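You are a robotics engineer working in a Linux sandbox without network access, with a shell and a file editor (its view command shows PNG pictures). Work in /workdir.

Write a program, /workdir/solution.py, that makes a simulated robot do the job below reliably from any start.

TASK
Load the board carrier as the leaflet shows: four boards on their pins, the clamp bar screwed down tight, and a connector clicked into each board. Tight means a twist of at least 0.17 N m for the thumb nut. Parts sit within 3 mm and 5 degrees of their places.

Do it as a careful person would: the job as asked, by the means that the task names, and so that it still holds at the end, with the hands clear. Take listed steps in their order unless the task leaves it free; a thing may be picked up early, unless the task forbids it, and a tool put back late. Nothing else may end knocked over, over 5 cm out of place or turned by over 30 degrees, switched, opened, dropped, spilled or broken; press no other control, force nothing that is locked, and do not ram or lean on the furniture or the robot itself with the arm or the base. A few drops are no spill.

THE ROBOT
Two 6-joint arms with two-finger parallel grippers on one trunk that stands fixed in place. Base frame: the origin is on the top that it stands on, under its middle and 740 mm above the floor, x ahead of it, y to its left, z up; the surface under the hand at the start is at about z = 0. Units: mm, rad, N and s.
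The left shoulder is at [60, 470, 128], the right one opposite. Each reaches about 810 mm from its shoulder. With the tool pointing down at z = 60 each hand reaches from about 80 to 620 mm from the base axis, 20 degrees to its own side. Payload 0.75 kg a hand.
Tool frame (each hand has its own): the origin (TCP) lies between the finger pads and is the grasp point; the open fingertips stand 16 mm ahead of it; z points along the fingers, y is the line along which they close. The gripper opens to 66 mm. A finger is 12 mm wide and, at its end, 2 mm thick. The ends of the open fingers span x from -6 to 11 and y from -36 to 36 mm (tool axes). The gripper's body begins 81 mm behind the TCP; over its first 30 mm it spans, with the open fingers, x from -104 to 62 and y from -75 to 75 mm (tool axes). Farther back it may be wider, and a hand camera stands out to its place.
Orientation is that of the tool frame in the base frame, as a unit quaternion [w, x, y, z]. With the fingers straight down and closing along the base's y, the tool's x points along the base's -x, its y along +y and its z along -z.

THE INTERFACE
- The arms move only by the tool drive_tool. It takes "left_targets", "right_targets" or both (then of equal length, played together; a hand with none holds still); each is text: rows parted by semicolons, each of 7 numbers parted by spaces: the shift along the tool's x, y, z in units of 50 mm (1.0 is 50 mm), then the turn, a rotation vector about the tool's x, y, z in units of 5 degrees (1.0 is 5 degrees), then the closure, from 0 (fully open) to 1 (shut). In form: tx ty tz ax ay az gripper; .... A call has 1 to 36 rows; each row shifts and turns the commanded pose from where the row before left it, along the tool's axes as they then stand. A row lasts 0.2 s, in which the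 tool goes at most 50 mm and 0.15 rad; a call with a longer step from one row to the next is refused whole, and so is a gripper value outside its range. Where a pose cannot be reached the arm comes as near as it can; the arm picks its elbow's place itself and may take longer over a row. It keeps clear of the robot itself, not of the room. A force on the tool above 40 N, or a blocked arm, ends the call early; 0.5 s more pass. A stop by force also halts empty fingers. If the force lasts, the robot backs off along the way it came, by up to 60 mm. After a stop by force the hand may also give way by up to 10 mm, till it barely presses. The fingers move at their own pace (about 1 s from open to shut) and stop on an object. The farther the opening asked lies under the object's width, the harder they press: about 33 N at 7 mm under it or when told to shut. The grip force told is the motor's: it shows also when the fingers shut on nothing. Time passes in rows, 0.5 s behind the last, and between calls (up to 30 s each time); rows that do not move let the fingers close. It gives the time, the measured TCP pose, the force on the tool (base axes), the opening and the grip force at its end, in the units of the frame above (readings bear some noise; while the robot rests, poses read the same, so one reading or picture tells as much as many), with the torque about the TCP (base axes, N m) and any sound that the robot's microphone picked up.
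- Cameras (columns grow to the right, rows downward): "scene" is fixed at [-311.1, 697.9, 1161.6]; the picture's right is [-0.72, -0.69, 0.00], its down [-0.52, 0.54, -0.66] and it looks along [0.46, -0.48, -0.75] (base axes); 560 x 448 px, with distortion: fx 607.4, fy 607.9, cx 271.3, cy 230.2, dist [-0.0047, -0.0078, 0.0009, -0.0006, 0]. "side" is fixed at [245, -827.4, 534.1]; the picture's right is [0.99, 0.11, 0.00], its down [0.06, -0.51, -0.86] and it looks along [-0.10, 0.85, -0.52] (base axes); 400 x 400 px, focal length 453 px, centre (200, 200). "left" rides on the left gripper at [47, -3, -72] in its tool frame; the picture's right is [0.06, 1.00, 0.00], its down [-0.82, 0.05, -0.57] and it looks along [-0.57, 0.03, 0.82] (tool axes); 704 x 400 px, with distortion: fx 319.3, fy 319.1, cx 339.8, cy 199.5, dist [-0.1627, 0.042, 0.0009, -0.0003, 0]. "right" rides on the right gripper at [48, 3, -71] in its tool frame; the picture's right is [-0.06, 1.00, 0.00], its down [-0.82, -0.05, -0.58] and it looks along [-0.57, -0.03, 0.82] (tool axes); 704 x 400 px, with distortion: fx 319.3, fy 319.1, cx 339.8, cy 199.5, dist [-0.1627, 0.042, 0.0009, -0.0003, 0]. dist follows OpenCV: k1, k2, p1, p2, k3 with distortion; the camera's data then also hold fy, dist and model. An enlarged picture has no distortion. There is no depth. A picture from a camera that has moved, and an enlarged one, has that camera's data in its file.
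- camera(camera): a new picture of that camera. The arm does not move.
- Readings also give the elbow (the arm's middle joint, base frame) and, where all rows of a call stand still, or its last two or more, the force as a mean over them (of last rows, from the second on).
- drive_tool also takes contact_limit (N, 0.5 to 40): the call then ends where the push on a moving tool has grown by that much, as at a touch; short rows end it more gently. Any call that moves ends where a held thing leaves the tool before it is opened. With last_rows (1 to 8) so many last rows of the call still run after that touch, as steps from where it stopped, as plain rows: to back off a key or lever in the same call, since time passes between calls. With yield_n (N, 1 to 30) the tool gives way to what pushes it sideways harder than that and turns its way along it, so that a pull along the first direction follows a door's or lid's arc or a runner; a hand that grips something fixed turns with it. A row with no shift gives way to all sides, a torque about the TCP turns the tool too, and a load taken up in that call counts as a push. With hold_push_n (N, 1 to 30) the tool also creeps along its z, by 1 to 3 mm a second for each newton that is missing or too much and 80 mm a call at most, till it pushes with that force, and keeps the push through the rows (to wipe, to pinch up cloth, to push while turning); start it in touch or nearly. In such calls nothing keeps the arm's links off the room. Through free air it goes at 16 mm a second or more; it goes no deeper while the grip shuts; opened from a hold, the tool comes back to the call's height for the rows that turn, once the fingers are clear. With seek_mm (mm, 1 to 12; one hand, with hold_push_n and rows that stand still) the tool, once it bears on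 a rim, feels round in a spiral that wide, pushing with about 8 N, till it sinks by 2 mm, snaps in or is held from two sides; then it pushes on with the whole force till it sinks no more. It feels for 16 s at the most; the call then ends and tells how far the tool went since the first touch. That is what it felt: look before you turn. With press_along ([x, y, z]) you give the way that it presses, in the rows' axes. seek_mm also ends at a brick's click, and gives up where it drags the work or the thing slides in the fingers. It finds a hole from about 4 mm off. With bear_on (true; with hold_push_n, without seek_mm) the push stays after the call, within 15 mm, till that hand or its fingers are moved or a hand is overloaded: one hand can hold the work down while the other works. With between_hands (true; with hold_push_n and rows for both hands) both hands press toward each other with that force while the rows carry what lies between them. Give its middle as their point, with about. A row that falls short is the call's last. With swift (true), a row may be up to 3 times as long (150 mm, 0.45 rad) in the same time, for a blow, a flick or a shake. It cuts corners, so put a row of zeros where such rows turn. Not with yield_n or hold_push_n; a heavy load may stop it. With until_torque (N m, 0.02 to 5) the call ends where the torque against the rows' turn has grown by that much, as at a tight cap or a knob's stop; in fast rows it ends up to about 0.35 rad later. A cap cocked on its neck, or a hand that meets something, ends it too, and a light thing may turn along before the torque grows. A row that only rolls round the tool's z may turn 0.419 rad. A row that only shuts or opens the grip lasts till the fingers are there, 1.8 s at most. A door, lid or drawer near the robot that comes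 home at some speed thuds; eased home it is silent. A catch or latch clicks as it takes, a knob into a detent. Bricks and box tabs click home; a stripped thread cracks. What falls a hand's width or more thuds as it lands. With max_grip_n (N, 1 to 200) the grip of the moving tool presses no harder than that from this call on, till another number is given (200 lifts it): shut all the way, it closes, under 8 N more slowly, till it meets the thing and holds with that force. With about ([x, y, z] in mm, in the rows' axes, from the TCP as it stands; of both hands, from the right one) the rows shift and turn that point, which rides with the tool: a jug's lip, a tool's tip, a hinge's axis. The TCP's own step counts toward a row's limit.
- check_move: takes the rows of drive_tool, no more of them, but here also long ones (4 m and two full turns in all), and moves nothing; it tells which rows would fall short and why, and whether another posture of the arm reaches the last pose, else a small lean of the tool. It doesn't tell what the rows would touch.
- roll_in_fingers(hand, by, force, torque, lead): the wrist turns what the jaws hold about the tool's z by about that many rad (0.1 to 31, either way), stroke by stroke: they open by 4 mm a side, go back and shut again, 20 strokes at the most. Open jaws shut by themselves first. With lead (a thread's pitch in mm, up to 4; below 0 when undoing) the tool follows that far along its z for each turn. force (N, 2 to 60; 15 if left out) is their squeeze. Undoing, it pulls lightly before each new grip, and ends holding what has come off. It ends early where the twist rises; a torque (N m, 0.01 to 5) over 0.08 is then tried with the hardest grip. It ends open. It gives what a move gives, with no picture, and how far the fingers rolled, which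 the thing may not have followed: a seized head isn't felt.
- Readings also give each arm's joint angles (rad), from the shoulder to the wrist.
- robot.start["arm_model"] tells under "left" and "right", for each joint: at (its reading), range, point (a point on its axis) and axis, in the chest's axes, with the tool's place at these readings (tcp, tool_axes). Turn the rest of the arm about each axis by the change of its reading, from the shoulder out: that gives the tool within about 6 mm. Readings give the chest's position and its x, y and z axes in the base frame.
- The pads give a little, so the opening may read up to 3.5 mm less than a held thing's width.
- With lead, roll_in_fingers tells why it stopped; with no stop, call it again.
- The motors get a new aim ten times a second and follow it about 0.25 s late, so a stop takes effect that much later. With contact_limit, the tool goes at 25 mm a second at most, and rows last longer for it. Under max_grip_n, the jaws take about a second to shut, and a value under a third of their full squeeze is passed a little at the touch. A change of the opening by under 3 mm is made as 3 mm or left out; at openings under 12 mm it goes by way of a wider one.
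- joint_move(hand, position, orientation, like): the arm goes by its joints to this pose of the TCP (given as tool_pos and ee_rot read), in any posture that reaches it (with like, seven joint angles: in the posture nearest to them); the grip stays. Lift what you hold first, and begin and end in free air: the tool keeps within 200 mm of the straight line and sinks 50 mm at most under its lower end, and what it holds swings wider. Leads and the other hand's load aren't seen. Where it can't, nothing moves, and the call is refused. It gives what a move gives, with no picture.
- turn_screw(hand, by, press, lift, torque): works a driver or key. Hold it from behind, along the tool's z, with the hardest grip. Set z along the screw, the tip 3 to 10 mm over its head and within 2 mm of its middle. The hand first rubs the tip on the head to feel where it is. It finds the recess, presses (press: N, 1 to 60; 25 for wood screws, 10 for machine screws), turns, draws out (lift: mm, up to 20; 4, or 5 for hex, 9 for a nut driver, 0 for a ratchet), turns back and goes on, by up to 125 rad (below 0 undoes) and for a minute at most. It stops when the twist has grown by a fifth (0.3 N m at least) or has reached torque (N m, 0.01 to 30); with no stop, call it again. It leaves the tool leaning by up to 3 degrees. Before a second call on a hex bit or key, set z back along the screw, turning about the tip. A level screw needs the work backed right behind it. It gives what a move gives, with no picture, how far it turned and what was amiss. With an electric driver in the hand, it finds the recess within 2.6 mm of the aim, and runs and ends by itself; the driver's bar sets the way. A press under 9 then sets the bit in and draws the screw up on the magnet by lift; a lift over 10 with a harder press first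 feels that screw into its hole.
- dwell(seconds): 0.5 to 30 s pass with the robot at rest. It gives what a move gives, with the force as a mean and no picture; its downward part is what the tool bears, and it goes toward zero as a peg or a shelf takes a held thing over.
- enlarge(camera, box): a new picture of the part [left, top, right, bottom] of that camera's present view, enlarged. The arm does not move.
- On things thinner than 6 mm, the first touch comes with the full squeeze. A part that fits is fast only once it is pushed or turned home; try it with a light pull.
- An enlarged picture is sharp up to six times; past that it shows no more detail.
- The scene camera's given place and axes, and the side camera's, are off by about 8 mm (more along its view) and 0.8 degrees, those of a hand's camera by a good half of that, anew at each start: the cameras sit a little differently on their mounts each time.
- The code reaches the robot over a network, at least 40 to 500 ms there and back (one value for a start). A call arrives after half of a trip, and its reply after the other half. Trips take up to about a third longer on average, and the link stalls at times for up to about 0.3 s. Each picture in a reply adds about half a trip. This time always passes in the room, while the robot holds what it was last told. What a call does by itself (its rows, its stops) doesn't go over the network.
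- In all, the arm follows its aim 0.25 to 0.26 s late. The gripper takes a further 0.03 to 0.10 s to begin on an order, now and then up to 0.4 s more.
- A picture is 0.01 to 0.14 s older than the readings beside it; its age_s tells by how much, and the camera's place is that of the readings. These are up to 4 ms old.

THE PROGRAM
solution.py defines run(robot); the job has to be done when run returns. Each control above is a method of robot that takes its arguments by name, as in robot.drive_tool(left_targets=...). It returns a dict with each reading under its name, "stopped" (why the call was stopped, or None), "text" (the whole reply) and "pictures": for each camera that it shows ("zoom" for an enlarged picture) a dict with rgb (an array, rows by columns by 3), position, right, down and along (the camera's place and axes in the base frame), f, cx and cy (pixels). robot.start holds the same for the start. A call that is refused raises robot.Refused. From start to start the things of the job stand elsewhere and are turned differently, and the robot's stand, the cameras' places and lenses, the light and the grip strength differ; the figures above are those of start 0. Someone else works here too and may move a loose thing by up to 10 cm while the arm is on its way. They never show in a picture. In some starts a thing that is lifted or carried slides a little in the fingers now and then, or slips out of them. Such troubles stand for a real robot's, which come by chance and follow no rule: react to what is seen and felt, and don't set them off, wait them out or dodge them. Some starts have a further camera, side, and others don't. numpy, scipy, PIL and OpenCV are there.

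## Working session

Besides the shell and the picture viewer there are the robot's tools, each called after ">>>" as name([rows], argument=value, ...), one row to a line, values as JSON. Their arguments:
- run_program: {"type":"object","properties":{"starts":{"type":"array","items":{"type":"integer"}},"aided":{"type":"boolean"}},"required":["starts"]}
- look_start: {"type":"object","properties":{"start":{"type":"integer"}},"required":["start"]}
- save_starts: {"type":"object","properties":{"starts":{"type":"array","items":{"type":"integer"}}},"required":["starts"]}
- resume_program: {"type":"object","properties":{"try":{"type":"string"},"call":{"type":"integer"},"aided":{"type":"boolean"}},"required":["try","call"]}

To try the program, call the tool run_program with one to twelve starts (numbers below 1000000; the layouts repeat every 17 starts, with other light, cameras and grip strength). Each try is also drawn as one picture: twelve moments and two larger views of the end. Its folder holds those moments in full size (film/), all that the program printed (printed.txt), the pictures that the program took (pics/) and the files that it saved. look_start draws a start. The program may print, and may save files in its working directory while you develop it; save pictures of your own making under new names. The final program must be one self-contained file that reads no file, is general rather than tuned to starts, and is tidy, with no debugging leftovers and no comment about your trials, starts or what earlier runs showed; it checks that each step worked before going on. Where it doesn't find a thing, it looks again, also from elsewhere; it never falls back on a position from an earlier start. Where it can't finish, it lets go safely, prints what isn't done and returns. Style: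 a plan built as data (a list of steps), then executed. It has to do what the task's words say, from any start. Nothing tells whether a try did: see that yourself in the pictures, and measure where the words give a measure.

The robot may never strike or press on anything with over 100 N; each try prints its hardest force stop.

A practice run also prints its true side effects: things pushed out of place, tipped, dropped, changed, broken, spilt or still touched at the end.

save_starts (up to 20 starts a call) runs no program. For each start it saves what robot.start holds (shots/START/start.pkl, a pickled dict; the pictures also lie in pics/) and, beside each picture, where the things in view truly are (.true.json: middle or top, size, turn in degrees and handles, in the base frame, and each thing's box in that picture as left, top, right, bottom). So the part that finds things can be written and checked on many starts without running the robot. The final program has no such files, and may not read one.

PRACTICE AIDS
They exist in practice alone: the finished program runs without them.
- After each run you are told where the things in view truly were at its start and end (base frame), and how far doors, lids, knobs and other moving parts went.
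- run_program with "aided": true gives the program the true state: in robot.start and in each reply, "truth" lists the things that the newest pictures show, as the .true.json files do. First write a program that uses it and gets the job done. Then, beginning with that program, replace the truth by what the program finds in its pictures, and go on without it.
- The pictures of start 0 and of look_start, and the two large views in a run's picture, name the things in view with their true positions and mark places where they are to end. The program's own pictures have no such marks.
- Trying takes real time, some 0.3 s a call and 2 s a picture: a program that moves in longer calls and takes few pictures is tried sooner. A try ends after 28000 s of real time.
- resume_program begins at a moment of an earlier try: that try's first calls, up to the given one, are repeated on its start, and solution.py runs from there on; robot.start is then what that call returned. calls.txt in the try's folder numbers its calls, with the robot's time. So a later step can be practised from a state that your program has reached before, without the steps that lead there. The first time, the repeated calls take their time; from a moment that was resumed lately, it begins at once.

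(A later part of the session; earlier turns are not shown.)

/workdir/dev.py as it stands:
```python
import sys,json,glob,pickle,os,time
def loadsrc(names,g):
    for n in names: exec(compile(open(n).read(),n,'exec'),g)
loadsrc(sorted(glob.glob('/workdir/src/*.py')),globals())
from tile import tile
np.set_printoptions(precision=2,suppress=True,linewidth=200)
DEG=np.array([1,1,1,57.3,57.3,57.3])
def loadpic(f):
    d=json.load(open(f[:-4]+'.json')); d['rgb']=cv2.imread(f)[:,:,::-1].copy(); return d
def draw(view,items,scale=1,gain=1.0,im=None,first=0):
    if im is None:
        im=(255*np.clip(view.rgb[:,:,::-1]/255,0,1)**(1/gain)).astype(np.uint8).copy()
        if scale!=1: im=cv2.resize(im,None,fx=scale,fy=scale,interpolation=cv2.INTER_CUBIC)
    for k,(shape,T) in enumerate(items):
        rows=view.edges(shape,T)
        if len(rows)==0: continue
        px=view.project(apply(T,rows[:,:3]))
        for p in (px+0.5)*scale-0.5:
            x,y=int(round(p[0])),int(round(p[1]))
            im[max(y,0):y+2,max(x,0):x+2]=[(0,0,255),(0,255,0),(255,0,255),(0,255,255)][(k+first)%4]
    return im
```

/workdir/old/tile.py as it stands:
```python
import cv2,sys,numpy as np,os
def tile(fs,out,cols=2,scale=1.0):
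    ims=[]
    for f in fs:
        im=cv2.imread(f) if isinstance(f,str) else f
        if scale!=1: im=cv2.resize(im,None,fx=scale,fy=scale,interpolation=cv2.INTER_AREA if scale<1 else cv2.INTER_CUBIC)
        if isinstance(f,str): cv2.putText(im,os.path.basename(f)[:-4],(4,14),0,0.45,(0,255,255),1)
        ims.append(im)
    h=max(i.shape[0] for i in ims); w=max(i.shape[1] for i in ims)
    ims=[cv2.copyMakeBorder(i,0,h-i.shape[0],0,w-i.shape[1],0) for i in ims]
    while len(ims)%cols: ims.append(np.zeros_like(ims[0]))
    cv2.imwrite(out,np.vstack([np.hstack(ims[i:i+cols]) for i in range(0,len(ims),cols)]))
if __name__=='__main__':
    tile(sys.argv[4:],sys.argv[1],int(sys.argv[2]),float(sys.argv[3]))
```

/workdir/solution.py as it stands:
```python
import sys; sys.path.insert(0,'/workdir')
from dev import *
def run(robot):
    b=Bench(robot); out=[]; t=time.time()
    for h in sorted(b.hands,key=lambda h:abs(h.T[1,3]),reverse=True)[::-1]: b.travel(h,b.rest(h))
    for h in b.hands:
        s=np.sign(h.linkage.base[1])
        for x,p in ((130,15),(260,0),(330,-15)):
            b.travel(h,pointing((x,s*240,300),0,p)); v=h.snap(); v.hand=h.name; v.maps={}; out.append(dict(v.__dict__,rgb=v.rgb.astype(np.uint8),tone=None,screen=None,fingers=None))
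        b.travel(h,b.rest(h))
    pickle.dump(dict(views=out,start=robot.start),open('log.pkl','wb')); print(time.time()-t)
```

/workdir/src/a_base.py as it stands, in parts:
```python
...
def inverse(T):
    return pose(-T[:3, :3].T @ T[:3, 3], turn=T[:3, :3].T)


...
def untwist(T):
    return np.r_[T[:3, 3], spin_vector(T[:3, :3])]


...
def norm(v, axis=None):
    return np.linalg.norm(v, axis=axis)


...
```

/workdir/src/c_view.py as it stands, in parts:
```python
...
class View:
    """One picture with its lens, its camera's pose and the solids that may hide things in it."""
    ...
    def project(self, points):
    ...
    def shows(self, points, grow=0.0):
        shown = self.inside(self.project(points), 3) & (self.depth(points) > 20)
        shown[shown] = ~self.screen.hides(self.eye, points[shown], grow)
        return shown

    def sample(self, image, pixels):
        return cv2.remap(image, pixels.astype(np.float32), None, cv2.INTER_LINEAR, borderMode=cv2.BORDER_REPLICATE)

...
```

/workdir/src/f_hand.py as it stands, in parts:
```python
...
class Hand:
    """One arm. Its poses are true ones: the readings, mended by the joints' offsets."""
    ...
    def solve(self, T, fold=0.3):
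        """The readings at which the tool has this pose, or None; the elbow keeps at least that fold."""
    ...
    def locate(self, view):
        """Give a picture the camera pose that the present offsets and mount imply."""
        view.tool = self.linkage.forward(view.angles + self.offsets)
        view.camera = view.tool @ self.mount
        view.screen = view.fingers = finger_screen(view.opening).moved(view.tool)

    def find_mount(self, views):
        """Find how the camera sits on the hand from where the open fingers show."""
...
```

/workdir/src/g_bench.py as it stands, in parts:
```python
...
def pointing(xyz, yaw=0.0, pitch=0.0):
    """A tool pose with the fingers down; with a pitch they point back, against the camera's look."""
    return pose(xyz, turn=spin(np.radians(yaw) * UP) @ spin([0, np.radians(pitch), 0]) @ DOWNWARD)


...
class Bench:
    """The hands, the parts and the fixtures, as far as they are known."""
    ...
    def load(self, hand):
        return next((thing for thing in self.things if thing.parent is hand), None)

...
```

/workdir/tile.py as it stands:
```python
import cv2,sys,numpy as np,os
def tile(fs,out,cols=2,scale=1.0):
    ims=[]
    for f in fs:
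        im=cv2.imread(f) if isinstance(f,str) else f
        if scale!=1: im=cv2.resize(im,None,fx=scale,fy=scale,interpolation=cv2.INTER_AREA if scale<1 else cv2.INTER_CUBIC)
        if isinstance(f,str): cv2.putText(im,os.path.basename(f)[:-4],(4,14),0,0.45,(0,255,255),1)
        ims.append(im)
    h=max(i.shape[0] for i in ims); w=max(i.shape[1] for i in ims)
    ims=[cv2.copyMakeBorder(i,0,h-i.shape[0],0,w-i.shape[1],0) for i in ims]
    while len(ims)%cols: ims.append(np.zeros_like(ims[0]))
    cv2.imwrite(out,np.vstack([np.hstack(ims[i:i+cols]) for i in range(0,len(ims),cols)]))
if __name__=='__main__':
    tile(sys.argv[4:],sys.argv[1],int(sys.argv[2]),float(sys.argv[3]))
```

View /workdir/v/a.png

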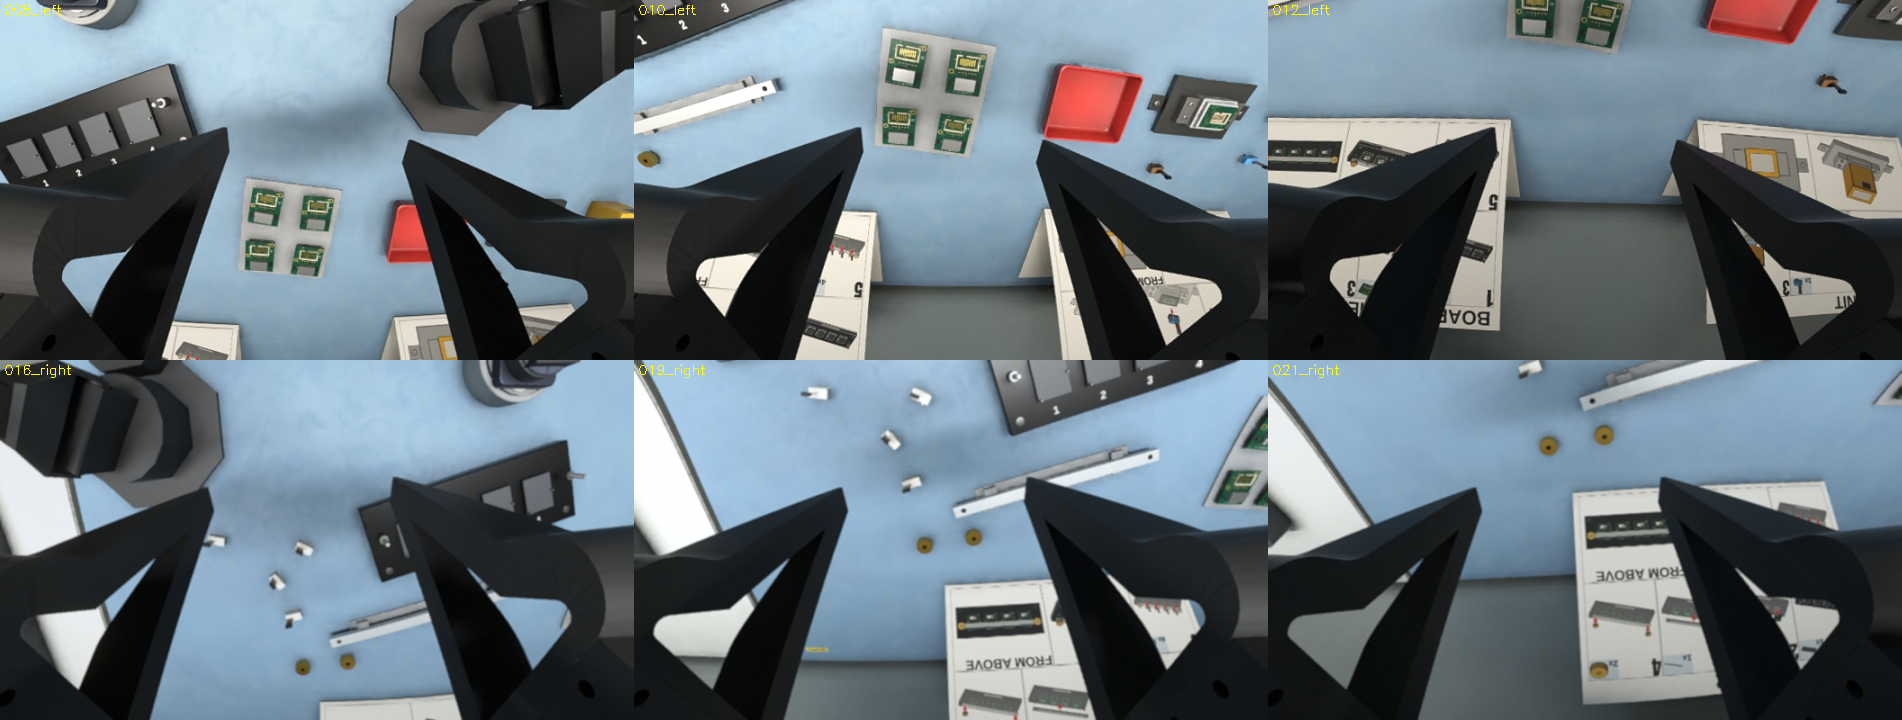

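```bash
cd /workdir; sed -i 's/for x,p in ((130,15),(260,0),(330,-15)):/for x,p in ((170,20),(215,3),(265,-10),(310,-24)):/; s/pointing((x,s\*240,300),0,p)/pointing((x,s*230,320),0,p)/' solution.py; python3 - <<'E'
import sys; sys.path.insert(0,'/workdir')
from dev import *
class R: start=pickle.load(open('/workdir/shots/0/start.pkl','rb'))
h=Hand(R,'right')
for x,p in ((170,20),(215,3),(265,-10),(310,-24)):
    T=pointing((x,-230,320),0,p); c=T@h.mount; print(h.solve(T),c[:3,3],[round(c[0,3]+c[2,3]*np.tan(np.radians(a-p))) for a in (1,23)])
E
```

```text
[ 0.93 -0.17  1.49  0.31  2.01  1.04] [ 149.57 -226.63  403.81] [11, 171]
[ 0.97 -0.18  1.47  0.05  1.89  0.98] [ 170.96 -226.63  394.18] [157, 314]
[ 0.95 -0.18  1.47 -0.14  1.75  0.92] [ 205.4  -226.63  382.37] [280, 454]
[ 0.96 -0.19  1.53 -0.34  1.55  0.92] [ 237.08 -226.63  366.1 ] [408, 630]
```

>>> run_program(starts=[18,19,20,22,24,25,26,29,32,33], aided=true)

```text
start 18: the program ran to its end; ended at 39 s after 22 calls; force stops 0; side effects: none; picture: runs/013_start18/film.png
truly, at the start (base frame, mm): board carrier middle [302.0, -3.0, 31.0], turned -93.0 degrees; sensor board middle [251.0, 310.0, 17.0], turned -91.0 degrees; sensor board middle [247.0, 237.0, 17.0], turned -96.0 degrees; sensor board middle [335.0, 306.0, 17.0], turned -94.0 degrees; sensor board middle [331.0, 232.0, 17.0], turned -90.0 degrees; clamp bar middle [429.0, -47.0, 17.0], turned -89.0 degrees; sensor connector middle [257.0, -264.0, 19.0], turned 126.0 degrees; sensor connector middle [175.0, -45.0, 19.0], turned 115.0 degrees; sensor connector middle [360.0, -296.0, 19.0], turned -72.0 degrees; sensor connector middle [359.0, -253.0, 19.0], turned -89.0 degrees; thumb nut middle [187.0,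 103.0, 7.0], turned -153.0 degrees; thumb nut middle [173.0, -247.0, 7.0], turned 109.0 degrees; bar rest middle [429.0, -47.0, 6.0], turned -89.0 degrees; board rest middle [291.0, 271.0, 6.0], turned -93.0 degrees; carrier leaflet middle [612.0, -90.0, 133.0], turned -92.0 degrees; red scrap tray middle [315.0, 460.0, 15.0], turned -90.0 degrees
truly, at the end (base frame, mm): board carrier middle [302.0, -3.0, 31.0], turned -93.0 degrees; sensor board middle [251.0, 310.0, 17.0], turned -91.0 degrees; sensor board middle [247.0, 237.0, 17.0], turned -96.0 degrees; sensor board middle [335.0, 306.0, 17.0], turned -94.0 degrees; sensor board middle [331.0, 232.0, 17.0], turned -90.0 degrees; clamp bar middle [429.0, -47.0, 17.0], turned -89.0 degrees; sensor connector middle [257.0, -264.0, 19.0], turned 126.0 degrees; sensor connector middle [175.0, -45.0, 19.0], turned 115.0 degrees; sensor connector middle [360.0, -296.0, 19.0], turned -72.0 degrees; sensor connector middle [359.0, -253.0, 19.0], turned -89.0 degrees; thumb nut middle [187.0, 103.0, 7.0], turned -153.0 degrees; thumb nut middle [173.0, -247.0, 7.0], turned 109.0 degrees; red scrap tray middle [315.0, 460.0, 15.0], turned -90.0 degrees; board rest middle [291.0, 271.0, 6.0], turned -93.0 degrees; scorched sensor plug middle [414.0, 630.0, 19.0], turned -84.0 degrees; sensor unit leaflet middle [603.0, 660.0, 133.0], turned -90.0 degrees
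41.93073391914368

start 19: the program ran to its end; ended at 41 s after 22 calls; force stops 0; side effects: none; picture: runs/013_start19/film.png
truly, at the start (base frame, mm): board carrier middle [323.0, -3.0, 31.0], turned -88.0 degrees; sensor board middle [317.0, 314.0, 17.0], turned -80.0 degrees; sensor board middle [327.0, 240.0, 17.0], turned -85.0 degrees; sensor board middle [400.0, 325.0, 17.0], turned -83.0 degrees; sensor board middle [410.0, 252.0, 17.0], turned -79.0 degrees; clamp bar middle [420.0, -20.0, 17.0], turned -90.0 degrees; sensor connector middle [409.0, -214.0, 19.0], turned 150.0 degrees; sensor connector middle [137.0, -61.0, 19.0], turned 16.0 degrees; sensor connector middle [358.0, -291.0, 19.0], turned -84.0 degrees; sensor connector middle [188.0, -106.0, 19.0], turned 136.0 degrees; thumb nut middle [478.0, -299.0, 7.0], turned 3.0 degrees; thumb nut middle [481.0, -62.0, 7.0], turned -142.0 degrees; board rest middle [364.0, 283.0, 6.0], turned -82.0 degrees; bar rest middle [420.0, -20.0, 6.0], turned -90.0 degrees; carrier leaflet middle [616.0, 75.0, 133.0], turned -91.0 degrees; red scrap tray middle [315.0, 460.0, 15.0], turned -90.0 degrees
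truly, at the end (base frame, mm): board carrier middle [323.0, -3.0, 31.0], turned -88.0 degrees; sensor board middle [317.0, 314.0, 17.0], turned -80.0 degrees; sensor board middle [327.0, 240.0, 17.0], turned -85.0 degrees; sensor board middle [400.0, 325.0, 17.0], turned -83.0 degrees; sensor board middle [410.0, 252.0, 17.0], turned -79.0 degrees; clamp bar middle [420.0, -20.0, 17.0], turned -90.0 degrees; sensor connector middle [409.0, -214.0, 19.0], turned 150.0 degrees; sensor connector middle [137.0, -61.0, 19.0], turned 16.0 degrees; sensor connector middle [358.0, -291.0, 19.0], turned -84.0 degrees; sensor connector middle [188.0, -106.0, 19.0], turned 136.0 degrees; thumb nut middle [478.0, -299.0, 7.0], turned 3.0 degrees; thumb nut middle [481.0, -62.0, 7.0], turned -142.0 degrees; red scrap tray middle [315.0, 460.0, 15.0], turned -90.0 degrees; board rest middle [364.0, 283.0, 6.0], turned -82.0 degrees; scorched sensor plug middle [414.0, 630.0, 19.0], turned -84.0 degrees; sensor unit leaflet middle [603.0, 660.0, 133.0], turned -90.0 degrees
50.66556477546692

start 20: the program ran to its end; ended at 46 s after 22 calls; force stops 0; side effects: none; picture: runs/013_start20/film.png
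truly, at the start (base frame, mm): board carrier middle [245.0, -33.0, 31.0], turned 79.0 degrees; sensor board middle [204.0, 278.0, 17.0], turned -66.0 degrees; sensor board middle [231.0, 209.0, 17.0], turned -71.0 degrees; sensor board middle [282.0, 309.0, 17.0], turned -69.0 degrees; sensor board middle [309.0, 240.0, 17.0], turned -65.0 degrees; clamp bar middle [423.0, -2.0, 17.0], turned -90.0 degrees; sensor connector middle [272.0, -241.0, 19.0], turned -125.0 degrees; sensor connector middle [126.0, -260.0, 19.0], turned -7.0 degrees; sensor connector middle [473.0, 7.0, 19.0], turned -138.0 degrees; sensor connector middle [135.0, -305.0, 19.0], turned -62.0 degrees; thumb nut middle [369.0, 37.0, 7.0], turned -28.0 degrees; thumb nut middle [335.0, -285.0, 7.0], turned 60.0 degrees; bar rest middle [423.0, -2.0, 6.0], turned -90.0 degrees; board rest middle [256.0, 259.0, 6.0], turned -68.0 degrees; carrier leaflet middle [609.0, 16.0, 133.0], turned -88.0 degrees
truly, at the end (base frame, mm): board carrier middle [245.0, -33.0, 31.0], turned 79.0 degrees; sensor board middle [204.0, 278.0, 17.0], turned -66.0 degrees; sensor board middle [231.0, 209.0, 17.0], turned -71.0 degrees; sensor board middle [282.0, 309.0, 17.0], turned -69.0 degrees; sensor board middle [309.0, 240.0, 17.0], turned -65.0 degrees; clamp bar middle [423.0, -2.0, 17.0], turned -90.0 degrees; sensor connector middle [272.0, -241.0, 19.0], turned -125.0 degrees; sensor connector middle [126.0, -260.0, 19.0], turned -7.0 degrees; sensor connector middle [473.0, 7.0, 19.0], turned -138.0 degrees; sensor connector middle [135.0, -305.0, 19.0], turned -62.0 degrees; thumb nut middle [369.0, 37.0, 7.0], turned -28.0 degrees; thumb nut middle [335.0, -285.0, 7.0], turned 60.0 degrees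; red scrap tray middle [315.0, 460.0, 15.0], turned -90.0 degrees; board rest middle [256.0, 259.0, 6.0], turned -68.0 degrees; scorched sensor plug middle [414.0, 630.0, 19.0], turned -84.0 degrees; sensor unit leaflet middle [604.0, 660.0, 133.0], turned -90.0 degrees
51.76296281814575

start 22: the program ran to its end; ended at 39 s after 22 calls; force stops 0; side effects: none; picture: runs/013_start22/film.png
truly, at the start (base frame, mm): board carrier middle [180.0, 32.0, 31.0], turned 107.0 degrees; sensor board middle [328.0, 344.0, 17.0], turned -94.0 degrees; sensor board middle [321.0, 270.0, 17.0], turned -99.0 degrees; sensor board middle [412.0, 336.0, 17.0], turned -97.0 degrees; sensor board middle [405.0, 262.0, 17.0], turned -93.0 degrees; clamp bar middle [435.0, 60.0, 17.0], turned -89.0 degrees; sensor connector middle [215.0, -240.0, 19.0], turned -57.0 degrees; sensor connector middle [368.0, -171.0, 19.0], turned 73.0 degrees; sensor connector middle [331.0, 90.0, 19.0], turned -177.0 degrees; sensor connector middle [323.0, -196.0, 19.0], turned 116.0 degrees; thumb nut middle [303.0, -297.0, 7.0], turned -32.0 degrees; thumb nut middle [473.0, -343.0, 7.0], turned 115.0 degrees; bar rest middle [435.0, 60.0, 6.0], turned -89.0 degrees; board rest middle [367.0, 303.0, 6.0], turned -96.0 degrees; carrier leaflet middle [595.0, 25.0, 133.0], turned -96.0 degrees; red scrap tray middle [315.0, 510.0, 15.0], turned -90.0 degrees
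truly, at the end (base frame, mm): board carrier middle [180.0, 32.0, 31.0], turned 107.0 degrees; sensor board middle [328.0, 344.0, 17.0], turned -94.0 degrees; sensor board middle [321.0, 270.0, 17.0], turned -99.0 degrees; sensor board middle [412.0, 336.0, 17.0], turned -97.0 degrees; sensor board middle [405.0, 262.0, 17.0], turned -93.0 degrees; clamp bar middle [435.0, 60.0, 17.0], turned -89.0 degrees; sensor connector middle [215.0, -240.0, 19.0], turned -57.0 degrees; sensor connector middle [368.0, -171.0, 19.0], turned 73.0 degrees; sensor connector middle [331.0, 90.0, 19.0], turned -177.0 degrees; sensor connector middle [323.0, -196.0, 19.0], turned 116.0 degrees; thumb nut middle [303.0, -297.0, 7.0], turned -32.0 degrees; thumb nut middle [473.0, -343.0, 7.0], turned 115.0 degrees; red scrap tray middle [315.0, 510.0, 15.0], turned -90.0 degrees; board rest middle [367.0, 303.0, 6.0], turned -96.0 degrees; scorched sensor plug middle [414.0, 680.0, 19.0], turned -84.0 degrees
51.31134390830994

start 24: the program ran to its end; ended at 38 s after 22 calls; force stops 0; side effects: none; picture: runs/013_start24/film.png
truly, at the start (base frame, mm): board carrier middle [217.0, 47.0, 31.0], turned -126.0 degrees; sensor board middle [199.0, 351.0, 17.0], turned -93.0 degrees; sensor board middle [193.0, 277.0, 17.0], turned -98.0 degrees; sensor board middle [283.0, 344.0, 17.0], turned -96.0 degrees; sensor board middle [276.0, 270.0, 17.0], turned -92.0 degrees; clamp bar middle [414.0, 93.0, 17.0], turned -87.0 degrees; sensor connector middle [563.0, -189.0, 19.0], turned -159.0 degrees; sensor connector middle [372.0, -218.0, 19.0], turned 9.0 degrees; sensor connector middle [381.0, -109.0, 19.0], turned 41.0 degrees; sensor connector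 middle [317.0, -210.0, 19.0], turned 100.0 degrees; thumb nut middle [328.0, -362.0, 7.0], turned -53.0 degrees; thumb nut middle [406.0, -279.0, 7.0], turned 17.0 degrees; bar rest middle [414.0, 93.0, 6.0], turned -87.0 degrees; carrier leaflet middle [566.0, 96.0, 133.0], turned -88.0 degrees; board rest middle [238.0, 310.0, 6.0], turned -95.0 degrees; red scrap tray middle [315.0, 510.0, 15.0], turned -90.0 degrees
truly, at the end (base frame, mm): board carrier middle [217.0, 47.0, 31.0], turned -126.0 degrees; sensor board middle [199.0, 351.0, 17.0], turned -93.0 degrees; sensor board middle [193.0, 277.0, 17.0], turned -98.0 degrees; sensor board middle [283.0, 344.0, 17.0], turned -96.0 degrees; sensor board middle [276.0, 270.0, 17.0], turned -92.0 degrees; clamp bar middle [414.0, 93.0, 17.0], turned -87.0 degrees; sensor connector middle [563.0, -189.0, 19.0], turned -159.0 degrees; sensor connector middle [372.0, -218.0, 19.0], turned 9.0 degrees; sensor connector middle [381.0, -109.0, 19.0], turned 41.0 degrees; sensor connector middle [317.0, -210.0, 19.0], turned 100.0 degrees; thumb nut middle [328.0, -362.0, 7.0], turned -53.0 degrees; thumb nut middle [406.0, -279.0, 7.0], turned 17.0 degrees; red scrap tray middle [315.0, 510.0, 15.0], turned -90.0 degrees; board rest middle [238.0, 310.0, 6.0], turned -95.0 degrees; scorched sensor plug middle [414.0, 680.0, 19.0], turned -84.0 degrees; bar rest middle [414.0, 93.0, 6.0], turned -87.0 degrees
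43.56791090965271

start 25: the program ran to its end; ended at 38 s after 22 calls; force stops 0; side effects: none; picture: runs/013_start25/film.png
truly, at the start (base frame, mm): board carrier middle [145.0, -199.0, 31.0], turned 105.0 degrees; sensor board middle [245.0, 218.0, 17.0], turned -76.0 degrees; sensor board middle [261.0, 145.0, 17.0], turned -81.0 degrees; sensor board middle [327.0, 235.0, 17.0], turned -79.0 degrees; sensor board middle [343.0, 163.0, 17.0], turned -75.0 degrees; clamp bar middle [332.0, -223.0, 17.0], turned -110.0 degrees; sensor connector middle [474.0, -215.0, 19.0], turned -115.0 degrees; sensor connector middle [378.0, -418.0, 19.0], turned -161.0 degrees; sensor connector middle [503.0, -447.0, 19.0], turned 147.0 degrees; sensor connector middle [428.0, -409.0, 19.0], turned -121.0 degrees; thumb nut middle [464.0, -122.0, 7.0], turned 163.0 degrees; thumb nut middle [381.0, -509.0, 7.0], turned 31.0 degrees; board rest middle [294.0, 190.0, 6.0], turned -78.0 degrees; bar rest middle [332.0, -223.0, 6.0], turned -110.0 degrees; carrier leaflet middle [618.0, -116.0, 133.0], turned -90.0 degrees; red scrap tray middle [315.0, 360.0, 15.0], turned -90.0 degrees
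truly, at the end (base frame, mm): board carrier middle [145.0, -199.0, 31.0], turned 105.0 degrees; sensor board middle [245.0, 218.0, 17.0], turned -76.0 degrees; sensor board middle [261.0, 145.0, 17.0], turned -81.0 degrees; sensor board middle [327.0, 235.0, 17.0], turned -79.0 degrees; sensor board middle [343.0, 163.0, 17.0], turned -75.0 degrees; clamp bar middle [332.0, -223.0, 17.0], turned -110.0 degrees; sensor connector middle [474.0, -215.0, 19.0], turned -115.0 degrees; sensor connector middle [378.0, -418.0, 19.0], turned -161.0 degrees; sensor connector middle [503.0, -447.0, 19.0], turned 147.0 degrees; sensor connector middle [428.0, -409.0, 19.0], turned -121.0 degrees; thumb nut middle [464.0, -122.0, 7.0], turned 163.0 degrees; thumb nut middle [381.0, -509.0, 7.0], turned 31.0 degrees; red scrap tray middle [315.0, 360.0, 15.0], turned -90.0 degrees; scorched sensor plug middle [414.0, 530.0, 19.0], turned -84.0 degrees; bar rest middle [332.0, -223.0, 6.0], turned -110.0 degrees; board rest middle [294.0, 190.0, 6.0], turned -78.0 degrees
45.8183650970459

start 26: the program ran to its end; ended at 33 s after 22 calls; force stops 0; side effects: none; picture: runs/013_start26/film.png
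truly, at the start (base frame, mm): board carrier middle [180.0, -194.0, 31.0], turned 156.0 degrees; sensor board middle [214.0, 69.0, 17.0], turned -93.0 degrees; sensor board middle [207.0, -5.0, 17.0], turned -98.0 degrees; sensor board middle [297.0, 61.0, 17.0], turned -96.0 degrees; sensor board middle [291.0, -13.0, 17.0], turned -92.0 degrees; clamp bar middle [427.0, -117.0, 17.0], turned -106.0 degrees; sensor connector middle [407.0, -357.0, 19.0], turned -17.0 degrees; sensor connector middle [217.0, -390.0, 19.0], turned -129.0 degrees; sensor connector middle [289.0, -389.0, 19.0], turned -33.0 degrees; sensor connector middle [378.0, -449.0, 19.0], turned -98.0 degrees; thumb nut middle [516.0, -484.0, 7.0], turned -138.0 degrees; thumb nut middle [336.0, -581.0, 7.0], turned 92.0 degrees; scorched sensor plug middle [414.0, 430.0, 19.0], turned -84.0 degrees; sensor unit leaflet middle [604.0, 460.0, 133.0], turned -90.0 degrees; red scrap tray middle [315.0, 260.0, 15.0], turned -90.0 degrees; carrier leaflet middle [605.0, -234.0, 133.0], turned -90.0 degrees
truly, at the end (base frame, mm): board carrier middle [180.0, -194.0, 31.0], turned 156.0 degrees; sensor board middle [214.0, 69.0, 17.0], turned -93.0 degrees; sensor board middle [207.0, -5.0, 17.0], turned -98.0 degrees; sensor board middle [297.0, 61.0, 17.0], turned -96.0 degrees; sensor board middle [291.0, -13.0, 17.0], turned -92.0 degrees; clamp bar middle [427.0, -117.0, 17.0], turned -106.0 degrees; sensor connector middle [407.0, -357.0, 19.0], turned -17.0 degrees; sensor connector middle [217.0, -390.0, 19.0], turned -129.0 degrees; sensor connector middle [289.0, -389.0, 19.0], turned -33.0 degrees; sensor connector middle [378.0, -449.0, 19.0], turned -98.0 degrees; thumb nut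 middle [516.0, -484.0, 7.0], turned -138.0 degrees; thumb nut middle [336.0, -581.0, 7.0], turned 92.0 degrees; scorched sensor plug middle [414.0, 430.0, 19.0], turned -84.0 degrees; red scrap tray middle [315.0, 260.0, 15.0], turned -90.0 degrees; sensor unit leaflet middle [604.0, 460.0, 133.0], turned -90.0 degrees; carrier leaflet middle [605.0, -234.0, 133.0], turned -90.0 degrees
41.84612154960632

start 29: the program ran to its end; ended at 38 s after 22 calls; force stops 0; side effects: none; picture: runs/013_start29/film.png
truly, at the start (base frame, mm): board carrier middle [243.0, -18.0, 31.0], turned -89.0 degrees; sensor board middle [207.0, 311.0, 17.0], turned -104.0 degrees; sensor board middle [187.0, 239.0, 17.0], turned -109.0 degrees; sensor board middle [288.0, 287.0, 17.0], turned -107.0 degrees; sensor board middle [267.0, 216.0, 17.0], turned -103.0 degrees; clamp bar middle [395.0, 5.0, 17.0], turned -93.0 degrees; sensor connector middle [92.0, 9.0, 19.0], turned -93.0 degrees; sensor connector middle [330.0, -220.0, 19.0], turned -100.0 degrees; sensor connector middle [141.0, 59.0, 19.0], turned -11.0 degrees; sensor connector middle [360.0, -286.0, 19.0], turned 52.0 degrees; thumb nut middle [432.0, -340.0, 7.0], turned -39.0 degrees; thumb nut middle [181.0, -271.0, 7.0], turned 147.0 degrees; board rest middle [237.0, 263.0, 6.0], turned -106.0 degrees; bar rest middle [395.0, 5.0, 6.0], turned -93.0 degrees; carrier leaflet middle [544.0, -56.0, 133.0], turned -91.0 degrees; red scrap tray middle [265.0, 460.0, 15.0], turned -90.0 degrees
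truly, at the end (base frame, mm): board carrier middle [243.0, -18.0, 31.0], turned -89.0 degrees; sensor board middle [207.0, 311.0, 17.0], turned -104.0 degrees; sensor board middle [187.0, 239.0, 17.0], turned -109.0 degrees; sensor board middle [288.0, 287.0, 17.0], turned -107.0 degrees; sensor board middle [267.0, 216.0, 17.0], turned -103.0 degrees; clamp bar middle [395.0, 5.0, 17.0], turned -93.0 degrees; sensor connector middle [92.0, 9.0, 19.0], turned -93.0 degrees; sensor connector middle [330.0, -220.0, 19.0], turned -100.0 degrees; sensor connector middle [141.0, 59.0, 19.0], turned -11.0 degrees; sensor connector middle [360.0, -286.0, 19.0], turned 52.0 degrees; thumb nut middle [432.0, -340.0, 7.0], turned -39.0 degrees; thumb nut middle [181.0, -271.0, 7.0], turned 147.0 degrees; red scrap tray middle [265.0, 460.0, 15.0], turned -90.0 degrees; board rest middle [237.0, 263.0, 6.0], turned -106.0 degrees; scorched sensor plug middle [364.0, 630.0, 19.0], turned -84.0 degrees; sensor unit leaflet middle [554.0, 660.0, 133.0], turned -90.0 degrees
49.3908212184906

start 32: the program ran to its end; ended at 45 s after 22 calls; force stops 0; side effects: none; picture: runs/013_start32/film.png
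truly, at the start (base frame, mm): board carrier middle [207.0, -26.0, 31.0], turned 135.0 degrees; sensor board middle [190.0, 262.0, 17.0], turned -98.0 degrees; sensor board middle [178.0, 189.0, 17.0], turned -103.0 degrees; sensor board middle [273.0, 248.0, 17.0], turned -101.0 degrees; sensor board middle [260.0, 175.0, 17.0], turned -97.0 degrees; clamp bar middle [405.0, 57.0, 17.0], turned -96.0 degrees; sensor connector middle [340.0, -211.0, 19.0], turned 140.0 degrees; sensor connector middle [189.0, -248.0, 19.0], turned 177.0 degrees; sensor connector middle [398.0, -269.0, 19.0], turned -83.0 degrees; sensor connector middle [446.0, -165.0, 19.0], turned -128.0 degrees; thumb nut middle [213.0, -300.0, 7.0], turned 82.0 degrees; thumb nut middle [309.0, -365.0, 7.0], turned -12.0 degrees; bar rest middle [405.0, 57.0, 6.0], turned -96.0 degrees; board rest middle [225.0, 218.0, 6.0], turned -100.0 degrees; carrier leaflet middle [615.0, 32.0, 133.0], turned -90.0 degrees; red scrap tray middle [315.0, 460.0, 15.0], turned -90.0 degrees
truly, at the end (base frame, mm): board carrier middle [207.0, -26.0, 31.0], turned 135.0 degrees; sensor board middle [190.0, 262.0, 17.0], turned -98.0 degrees; sensor board middle [178.0, 189.0, 17.0], turned -103.0 degrees; sensor board middle [273.0, 248.0, 17.0], turned -101.0 degrees; sensor board middle [260.0, 175.0, 17.0], turned -97.0 degrees; clamp bar middle [405.0, 57.0, 17.0], turned -96.0 degrees; sensor connector middle [340.0, -211.0, 19.0], turned 140.0 degrees; sensor connector middle [189.0, -248.0, 19.0], turned 177.0 degrees; sensor connector middle [398.0, -269.0, 19.0], turned -83.0 degrees; sensor connector middle [446.0, -165.0, 19.0], turned -128.0 degrees; thumb nut middle [213.0, -300.0, 7.0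], turned 82.0 degrees; thumb nut middle [309.0, -365.0, 7.0], turned -12.0 degrees; red scrap tray middle [315.0, 460.0, 15.0], turned -90.0 degrees; board rest middle [225.0, 218.0, 6.0], turned -100.0 degrees; scorched sensor plug middle [414.0, 630.0, 19.0], turned -84.0 degrees; sensor unit leaflet middle [603.0, 660.0, 133.0], turned -90.0 degrees
57.193522453308105

start 33: the program ran to its end; ended at 38 s after 22 calls; force stops 0; side effects: none; picture: runs/013_start33/film.png
truly, at the start (base frame, mm): board carrier middle [214.0, -145.0, 31.0], turned -103.0 degrees; sensor board middle [292.0, 216.0, 17.0], turned -96.0 degrees; sensor board middle [282.0, 142.0, 17.0], turned -101.0 degrees; sensor board middle [375.0, 204.0, 17.0], turned -99.0 degrees; sensor board middle [365.0, 131.0, 17.0], turned -95.0 degrees; clamp bar middle [362.0, -136.0, 17.0], turned -83.0 degrees; sensor connector middle [453.0, -198.0, 19.0], turned -103.0 degrees; sensor connector middle [361.0, -429.0, 19.0], turned -90.0 degrees; sensor connector middle [55.0, -309.0, 19.0], turned 165.0 degrees; sensor connector middle [424.0, -95.0, 19.0], turned 54.0 degrees; thumb nut middle [367.0, -480.0, 7.0], turned 172.0 degrees; thumb nut middle [430.0, -372.0, 7.0], turned -147.0 degrees; board rest middle [329.0, 173.0, 6.0], turned -98.0 degrees; bar rest middle [362.0, -136.0, 6.0], turned -83.0 degrees; carrier leaflet middle [604.0, -120.0, 133.0], turned -90.0 degrees; red scrap tray middle [315.0, 360.0, 15.0], turned -90.0 degrees
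truly, at the end (base frame, mm): board carrier middle [214.0, -145.0, 31.0], turned -103.0 degrees; sensor board middle [292.0, 216.0, 17.0], turned -96.0 degrees; sensor board middle [282.0, 142.0, 17.0], turned -101.0 degrees; sensor board middle [375.0, 204.0, 17.0], turned -99.0 degrees; sensor board middle [365.0, 131.0, 17.0], turned -95.0 degrees; clamp bar middle [362.0, -136.0, 17.0], turned -83.0 degrees; sensor connector middle [453.0, -198.0, 19.0], turned -103.0 degrees; sensor connector middle [361.0, -429.0, 19.0], turned -90.0 degrees; sensor connector middle [55.0, -309.0, 19.0], turned 165.0 degrees; sensor connector middle [424.0, -95.0, 19.0], turned 54.0 degrees; thumb nut middle [367.0, -480.0, 7.0], turned 172.0 degrees; thumb nut middle [430.0, -372.0, 7.0], turned -147.0 degrees; red scrap tray middle [315.0, 360.0, 15.0], turned -90.0 degrees; scorched sensor plug middle [414.0, 530.0, 19.0], turned -84.0 degrees; board rest middle [329.0, 173.0, 6.0], turned -98.0 degrees; bar rest middle [362.0, -136.0, 6.0], turned -83.0 degrees
41.14322113990784
```

```bash
cd /workdir; cat > src/h_find.py <<'E'


# ---------------------------------------------------------------- finding things on the bench

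CELL, MAP_X, MAP_Y = 2.0, (-20, 660), (-720, 560)


def map_points(cells, level=0.0):
    """Base-frame points of map cells given as (column, row)."""
    cells = np.asarray(cells, float)
    return np.stack([MAP_X[0] + CELL * cells[..., 1], MAP_Y[0] + CELL * cells[..., 0],
                     np.full(cells.shape[:-1], level)], -1)


def map_cells(points):
    return np.round((points[..., 1::-1] - [MAP_Y[0], MAP_X[0]]) / CELL).astype(np.int32)


def disc(mm):
    size = 2 * int(mm / CELL / 2) + 1
    return cv2.getStructuringElement(cv2.MORPH_ELLIPSE, (size, size))


class Map:
    """Pictures laid flat on a level over the bench, with colours taken against the bench's own blue."""

    def __init__(self, views, level):
        self.level = level
        points = map_points(np.dstack(np.meshgrid(*(np.arange((b - a) / CELL) for a, b in (MAP_Y, MAP_X)))), level)
        self.tint, merit = np.zeros(points.shape, np.float32), np.zeros(points.shape[:2])
        for view in views:
            coarse = view.shows(points[::3, ::3].reshape(-1, 3), 2.5).reshape(points[::3, ::3].shape[:2])
            shown = cv2.erode(coarse.astype(np.uint8), np.ones((3, 3), np.uint8)).repeat(3, 0).repeat(3, 1)
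            shown = shown[:len(points), :points.shape[1]] > 0
            tint = np.log(view.sample(view.rgb, view.project(points)) + 10)
            blue = shown & (tint[..., 2] - tint[..., 0] > 0.15) & (tint[..., 2] > 4.2)
            if blue.sum() > 200:
                steep = shown * (view.eye[2] - level) / norm(points - view.eye, 2) ** 3
                self.tint[steep > merit] = (tint - np.median(tint[blue], 0))[steep > merit]
                merit = np.maximum(merit, steep)
        self.shown = merit > 0
        red, green, blue = np.moveaxis(self.tint, 2, 0)
        self.warm, self.green = red - blue, green - (red + blue) / 2

    def patches(self, mask, close, cut):
        """Outlines of the mask's patches, with gaps closed and thin bits cut away (both in mm)."""
        mask = cv2.morphologyEx((mask & self.shown).astype(np.uint8), cv2.MORPH_CLOSE, disc(close))
        mask = cv2.morphologyEx(mask, cv2.MORPH_OPEN, disc(cut))
        return [c[:, 0] for c in cv2.findContours(mask, cv2.RETR_EXTERNAL, cv2.CHAIN_APPROX_NONE)[0]]

    def oblongs(self, mask, close, cut):
        """Middle, length, width and yaw of each patch."""
        for outline in self.patches(mask, close, cut):
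            (x, y), (a, b), angle = cv2.minAreaRect(map_points(outline)[:, :2].astype(np.float32))
            yield np.array([x, y, 0]), max(a, b), min(a, b), angle + 90 * (b > a)
E
cat > off.py <<'E'
from dev import *
def truth(i): 
    d={}
    for f in glob.glob(f'/workdir/shots/{i%17}/pics/*.true.json'):
        for t in json.load(open(f))['things']: d[(t['name'],tuple(t['centre']))]=t
    return list(d.values())
def load(run):
    D=pickle.load(open(f'/workdir/runs/{run}/log.pkl','rb'))
    class R: start=D['start']
    b=Bench(R); vs=[]
    for d in D['views']:
        v=View.__new__(View); v.__dict__.update(d); v.rgb=v.rgb.astype(np.float32); v.tone=cv2.GaussianBlur(np.sqrt(v.rgb+12)*16,(0,0),0.7); v.hand=b.hands[d['hand']=='right']; v.hand.locate(v); vs.append(v)
    return b,vs
def mapim(m): return (np.clip(np.exp(m.tint)*[110,140,170],0,255)[::-1,::-1,::-1]*m.shown[::-1,::-1,None]).astype(np.uint8).copy()
RUNS=sorted(os.path.basename(r) for r in glob.glob('/workdir/runs/013_*'))
E
python3 - <<'E'
import sys; sys.path.insert(0,'/workdir')
from off import *
ims=[]
for run in RUNS[:6]:
    b,vs=load(run); t=time.time()
    for h in b.hands:
        mine=[v for v in vs if v.hand is h]; h.find_mount(mine); print(untwist(inverse(h.told_mount)@h.mount)*DEG,end=' ')
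        for v in mine: h.locate(v)
        ims.append(mapim(Map(mine,24)))
    print(time.time()-t)
tile(ims,'/workdir/v/a.png',3)
E
```

```text
[-1.8   1.26 -0.7   0.24  0.36  0.29] [ 1.65  7.67 -0.74  0.34 -0.08  0.21] 0.5694942474365234
[ 1.84  1.64 -5.39  0.26  0.1   0.29] [ 2.79  7.48  0.54  0.23  0.19 -0.25] 0.49329638481140137
[-6.64  2.33  8.94 -0.14  0.47 -0.07] [  1.57  -0.96 -13.68  -0.2   -0.23  -0.06] 0.48999476432800293
[-2.16  4.02 -1.76 -0.02  0.11 -0.18] [ 1.42  5.28 -5.76  0.04 -0.09 -0.14] 0.4890937805175781
[-1.71 -1.81 -1.82 -0.06  0.36 -0.01] [-5.93  9.38 -2.94 -0.01 -0.19 -0.12] 0.48882603645324707
[-0.58 -4.65 -3.29  0.05  0.61 -0.1 ] [-2.04 -1.5   3.54  0.16  0.17  0.02] 0.48508143424987793
```

View /workdir/v/a.png

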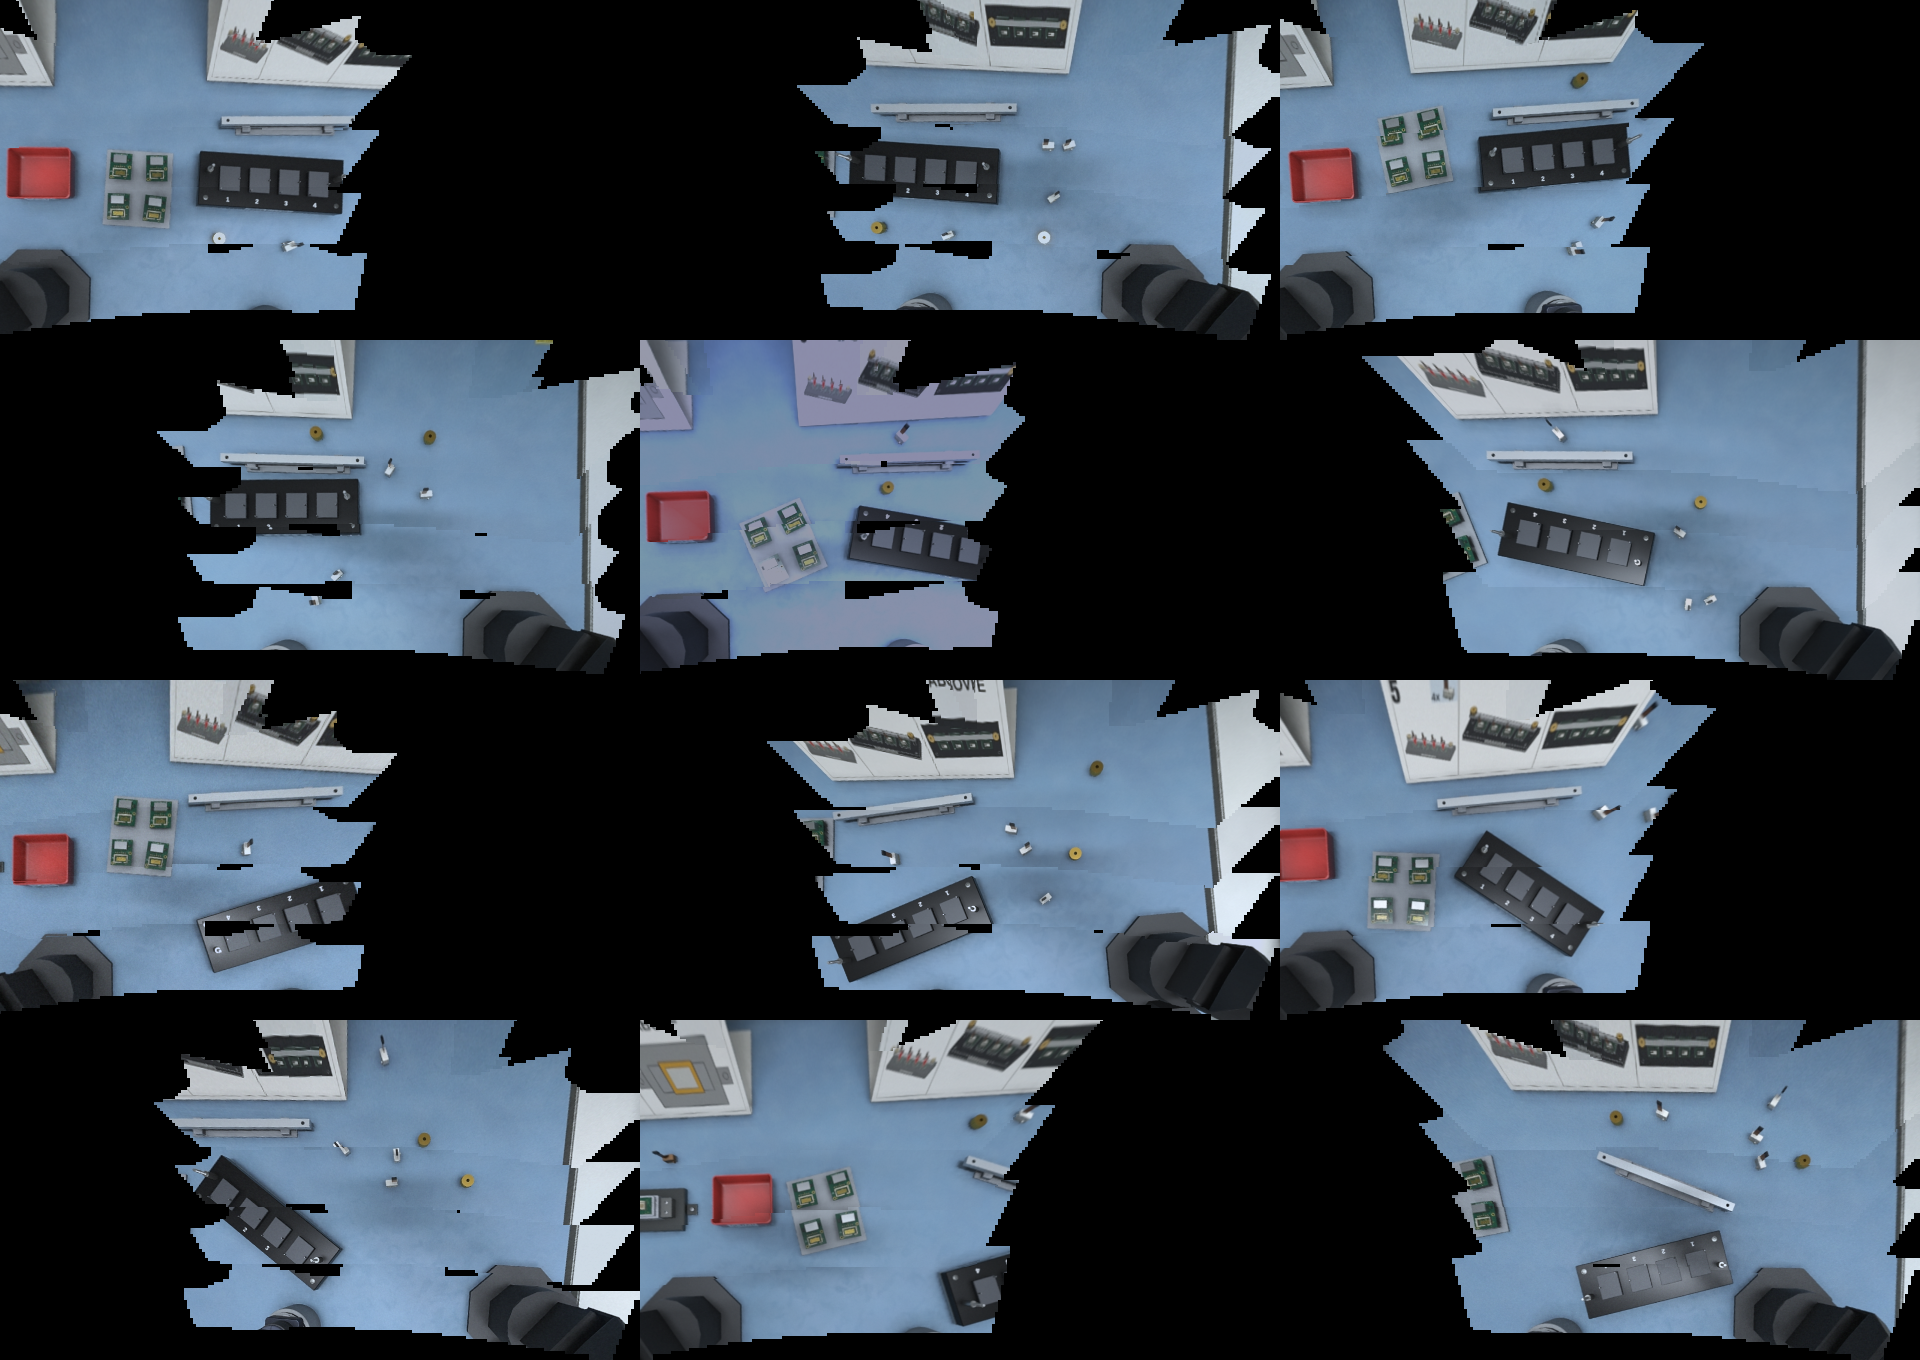

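```bash
cd /workdir; python3 tile.py v/a.png 2 0.9 $(ls runs/013_start20/pics/*left.png | sed -n 3,4p); python3 - <<'E'
import cv2,glob,numpy as np
for r in sorted(glob.glob('/workdir/runs/013_*')):
    o=[]
    for h in ('left','right'):
        im=cv2.imread(sorted(glob.glob(f'{r}/pics/*{h}.png'))[2])[20:120,200:500].reshape(-1,3); o.append(np.median(im,0)[::-1])
    print(r[-7:],*o)
E
```

```text
start18 [137. 160. 180.] [134. 157. 176.]
start19 [138. 166. 188.] [134. 158. 176.]
start20 [189. 229. 252.] [106. 136. 158.]
start22 [127. 150. 160.] [108. 132. 145.]
start24 [ 91. 104. 111.] [139. 166. 192.]
start25 [102. 130. 152.] [103. 121. 140.]
start26 [106. 120. 131.] [110. 133. 151.]
start29 [128. 140. 142.] [136. 160. 177.]
start32 [121. 144. 155.] [111. 131. 140.]
start33 [118. 142. 168.] [93. 91. 91.]
```

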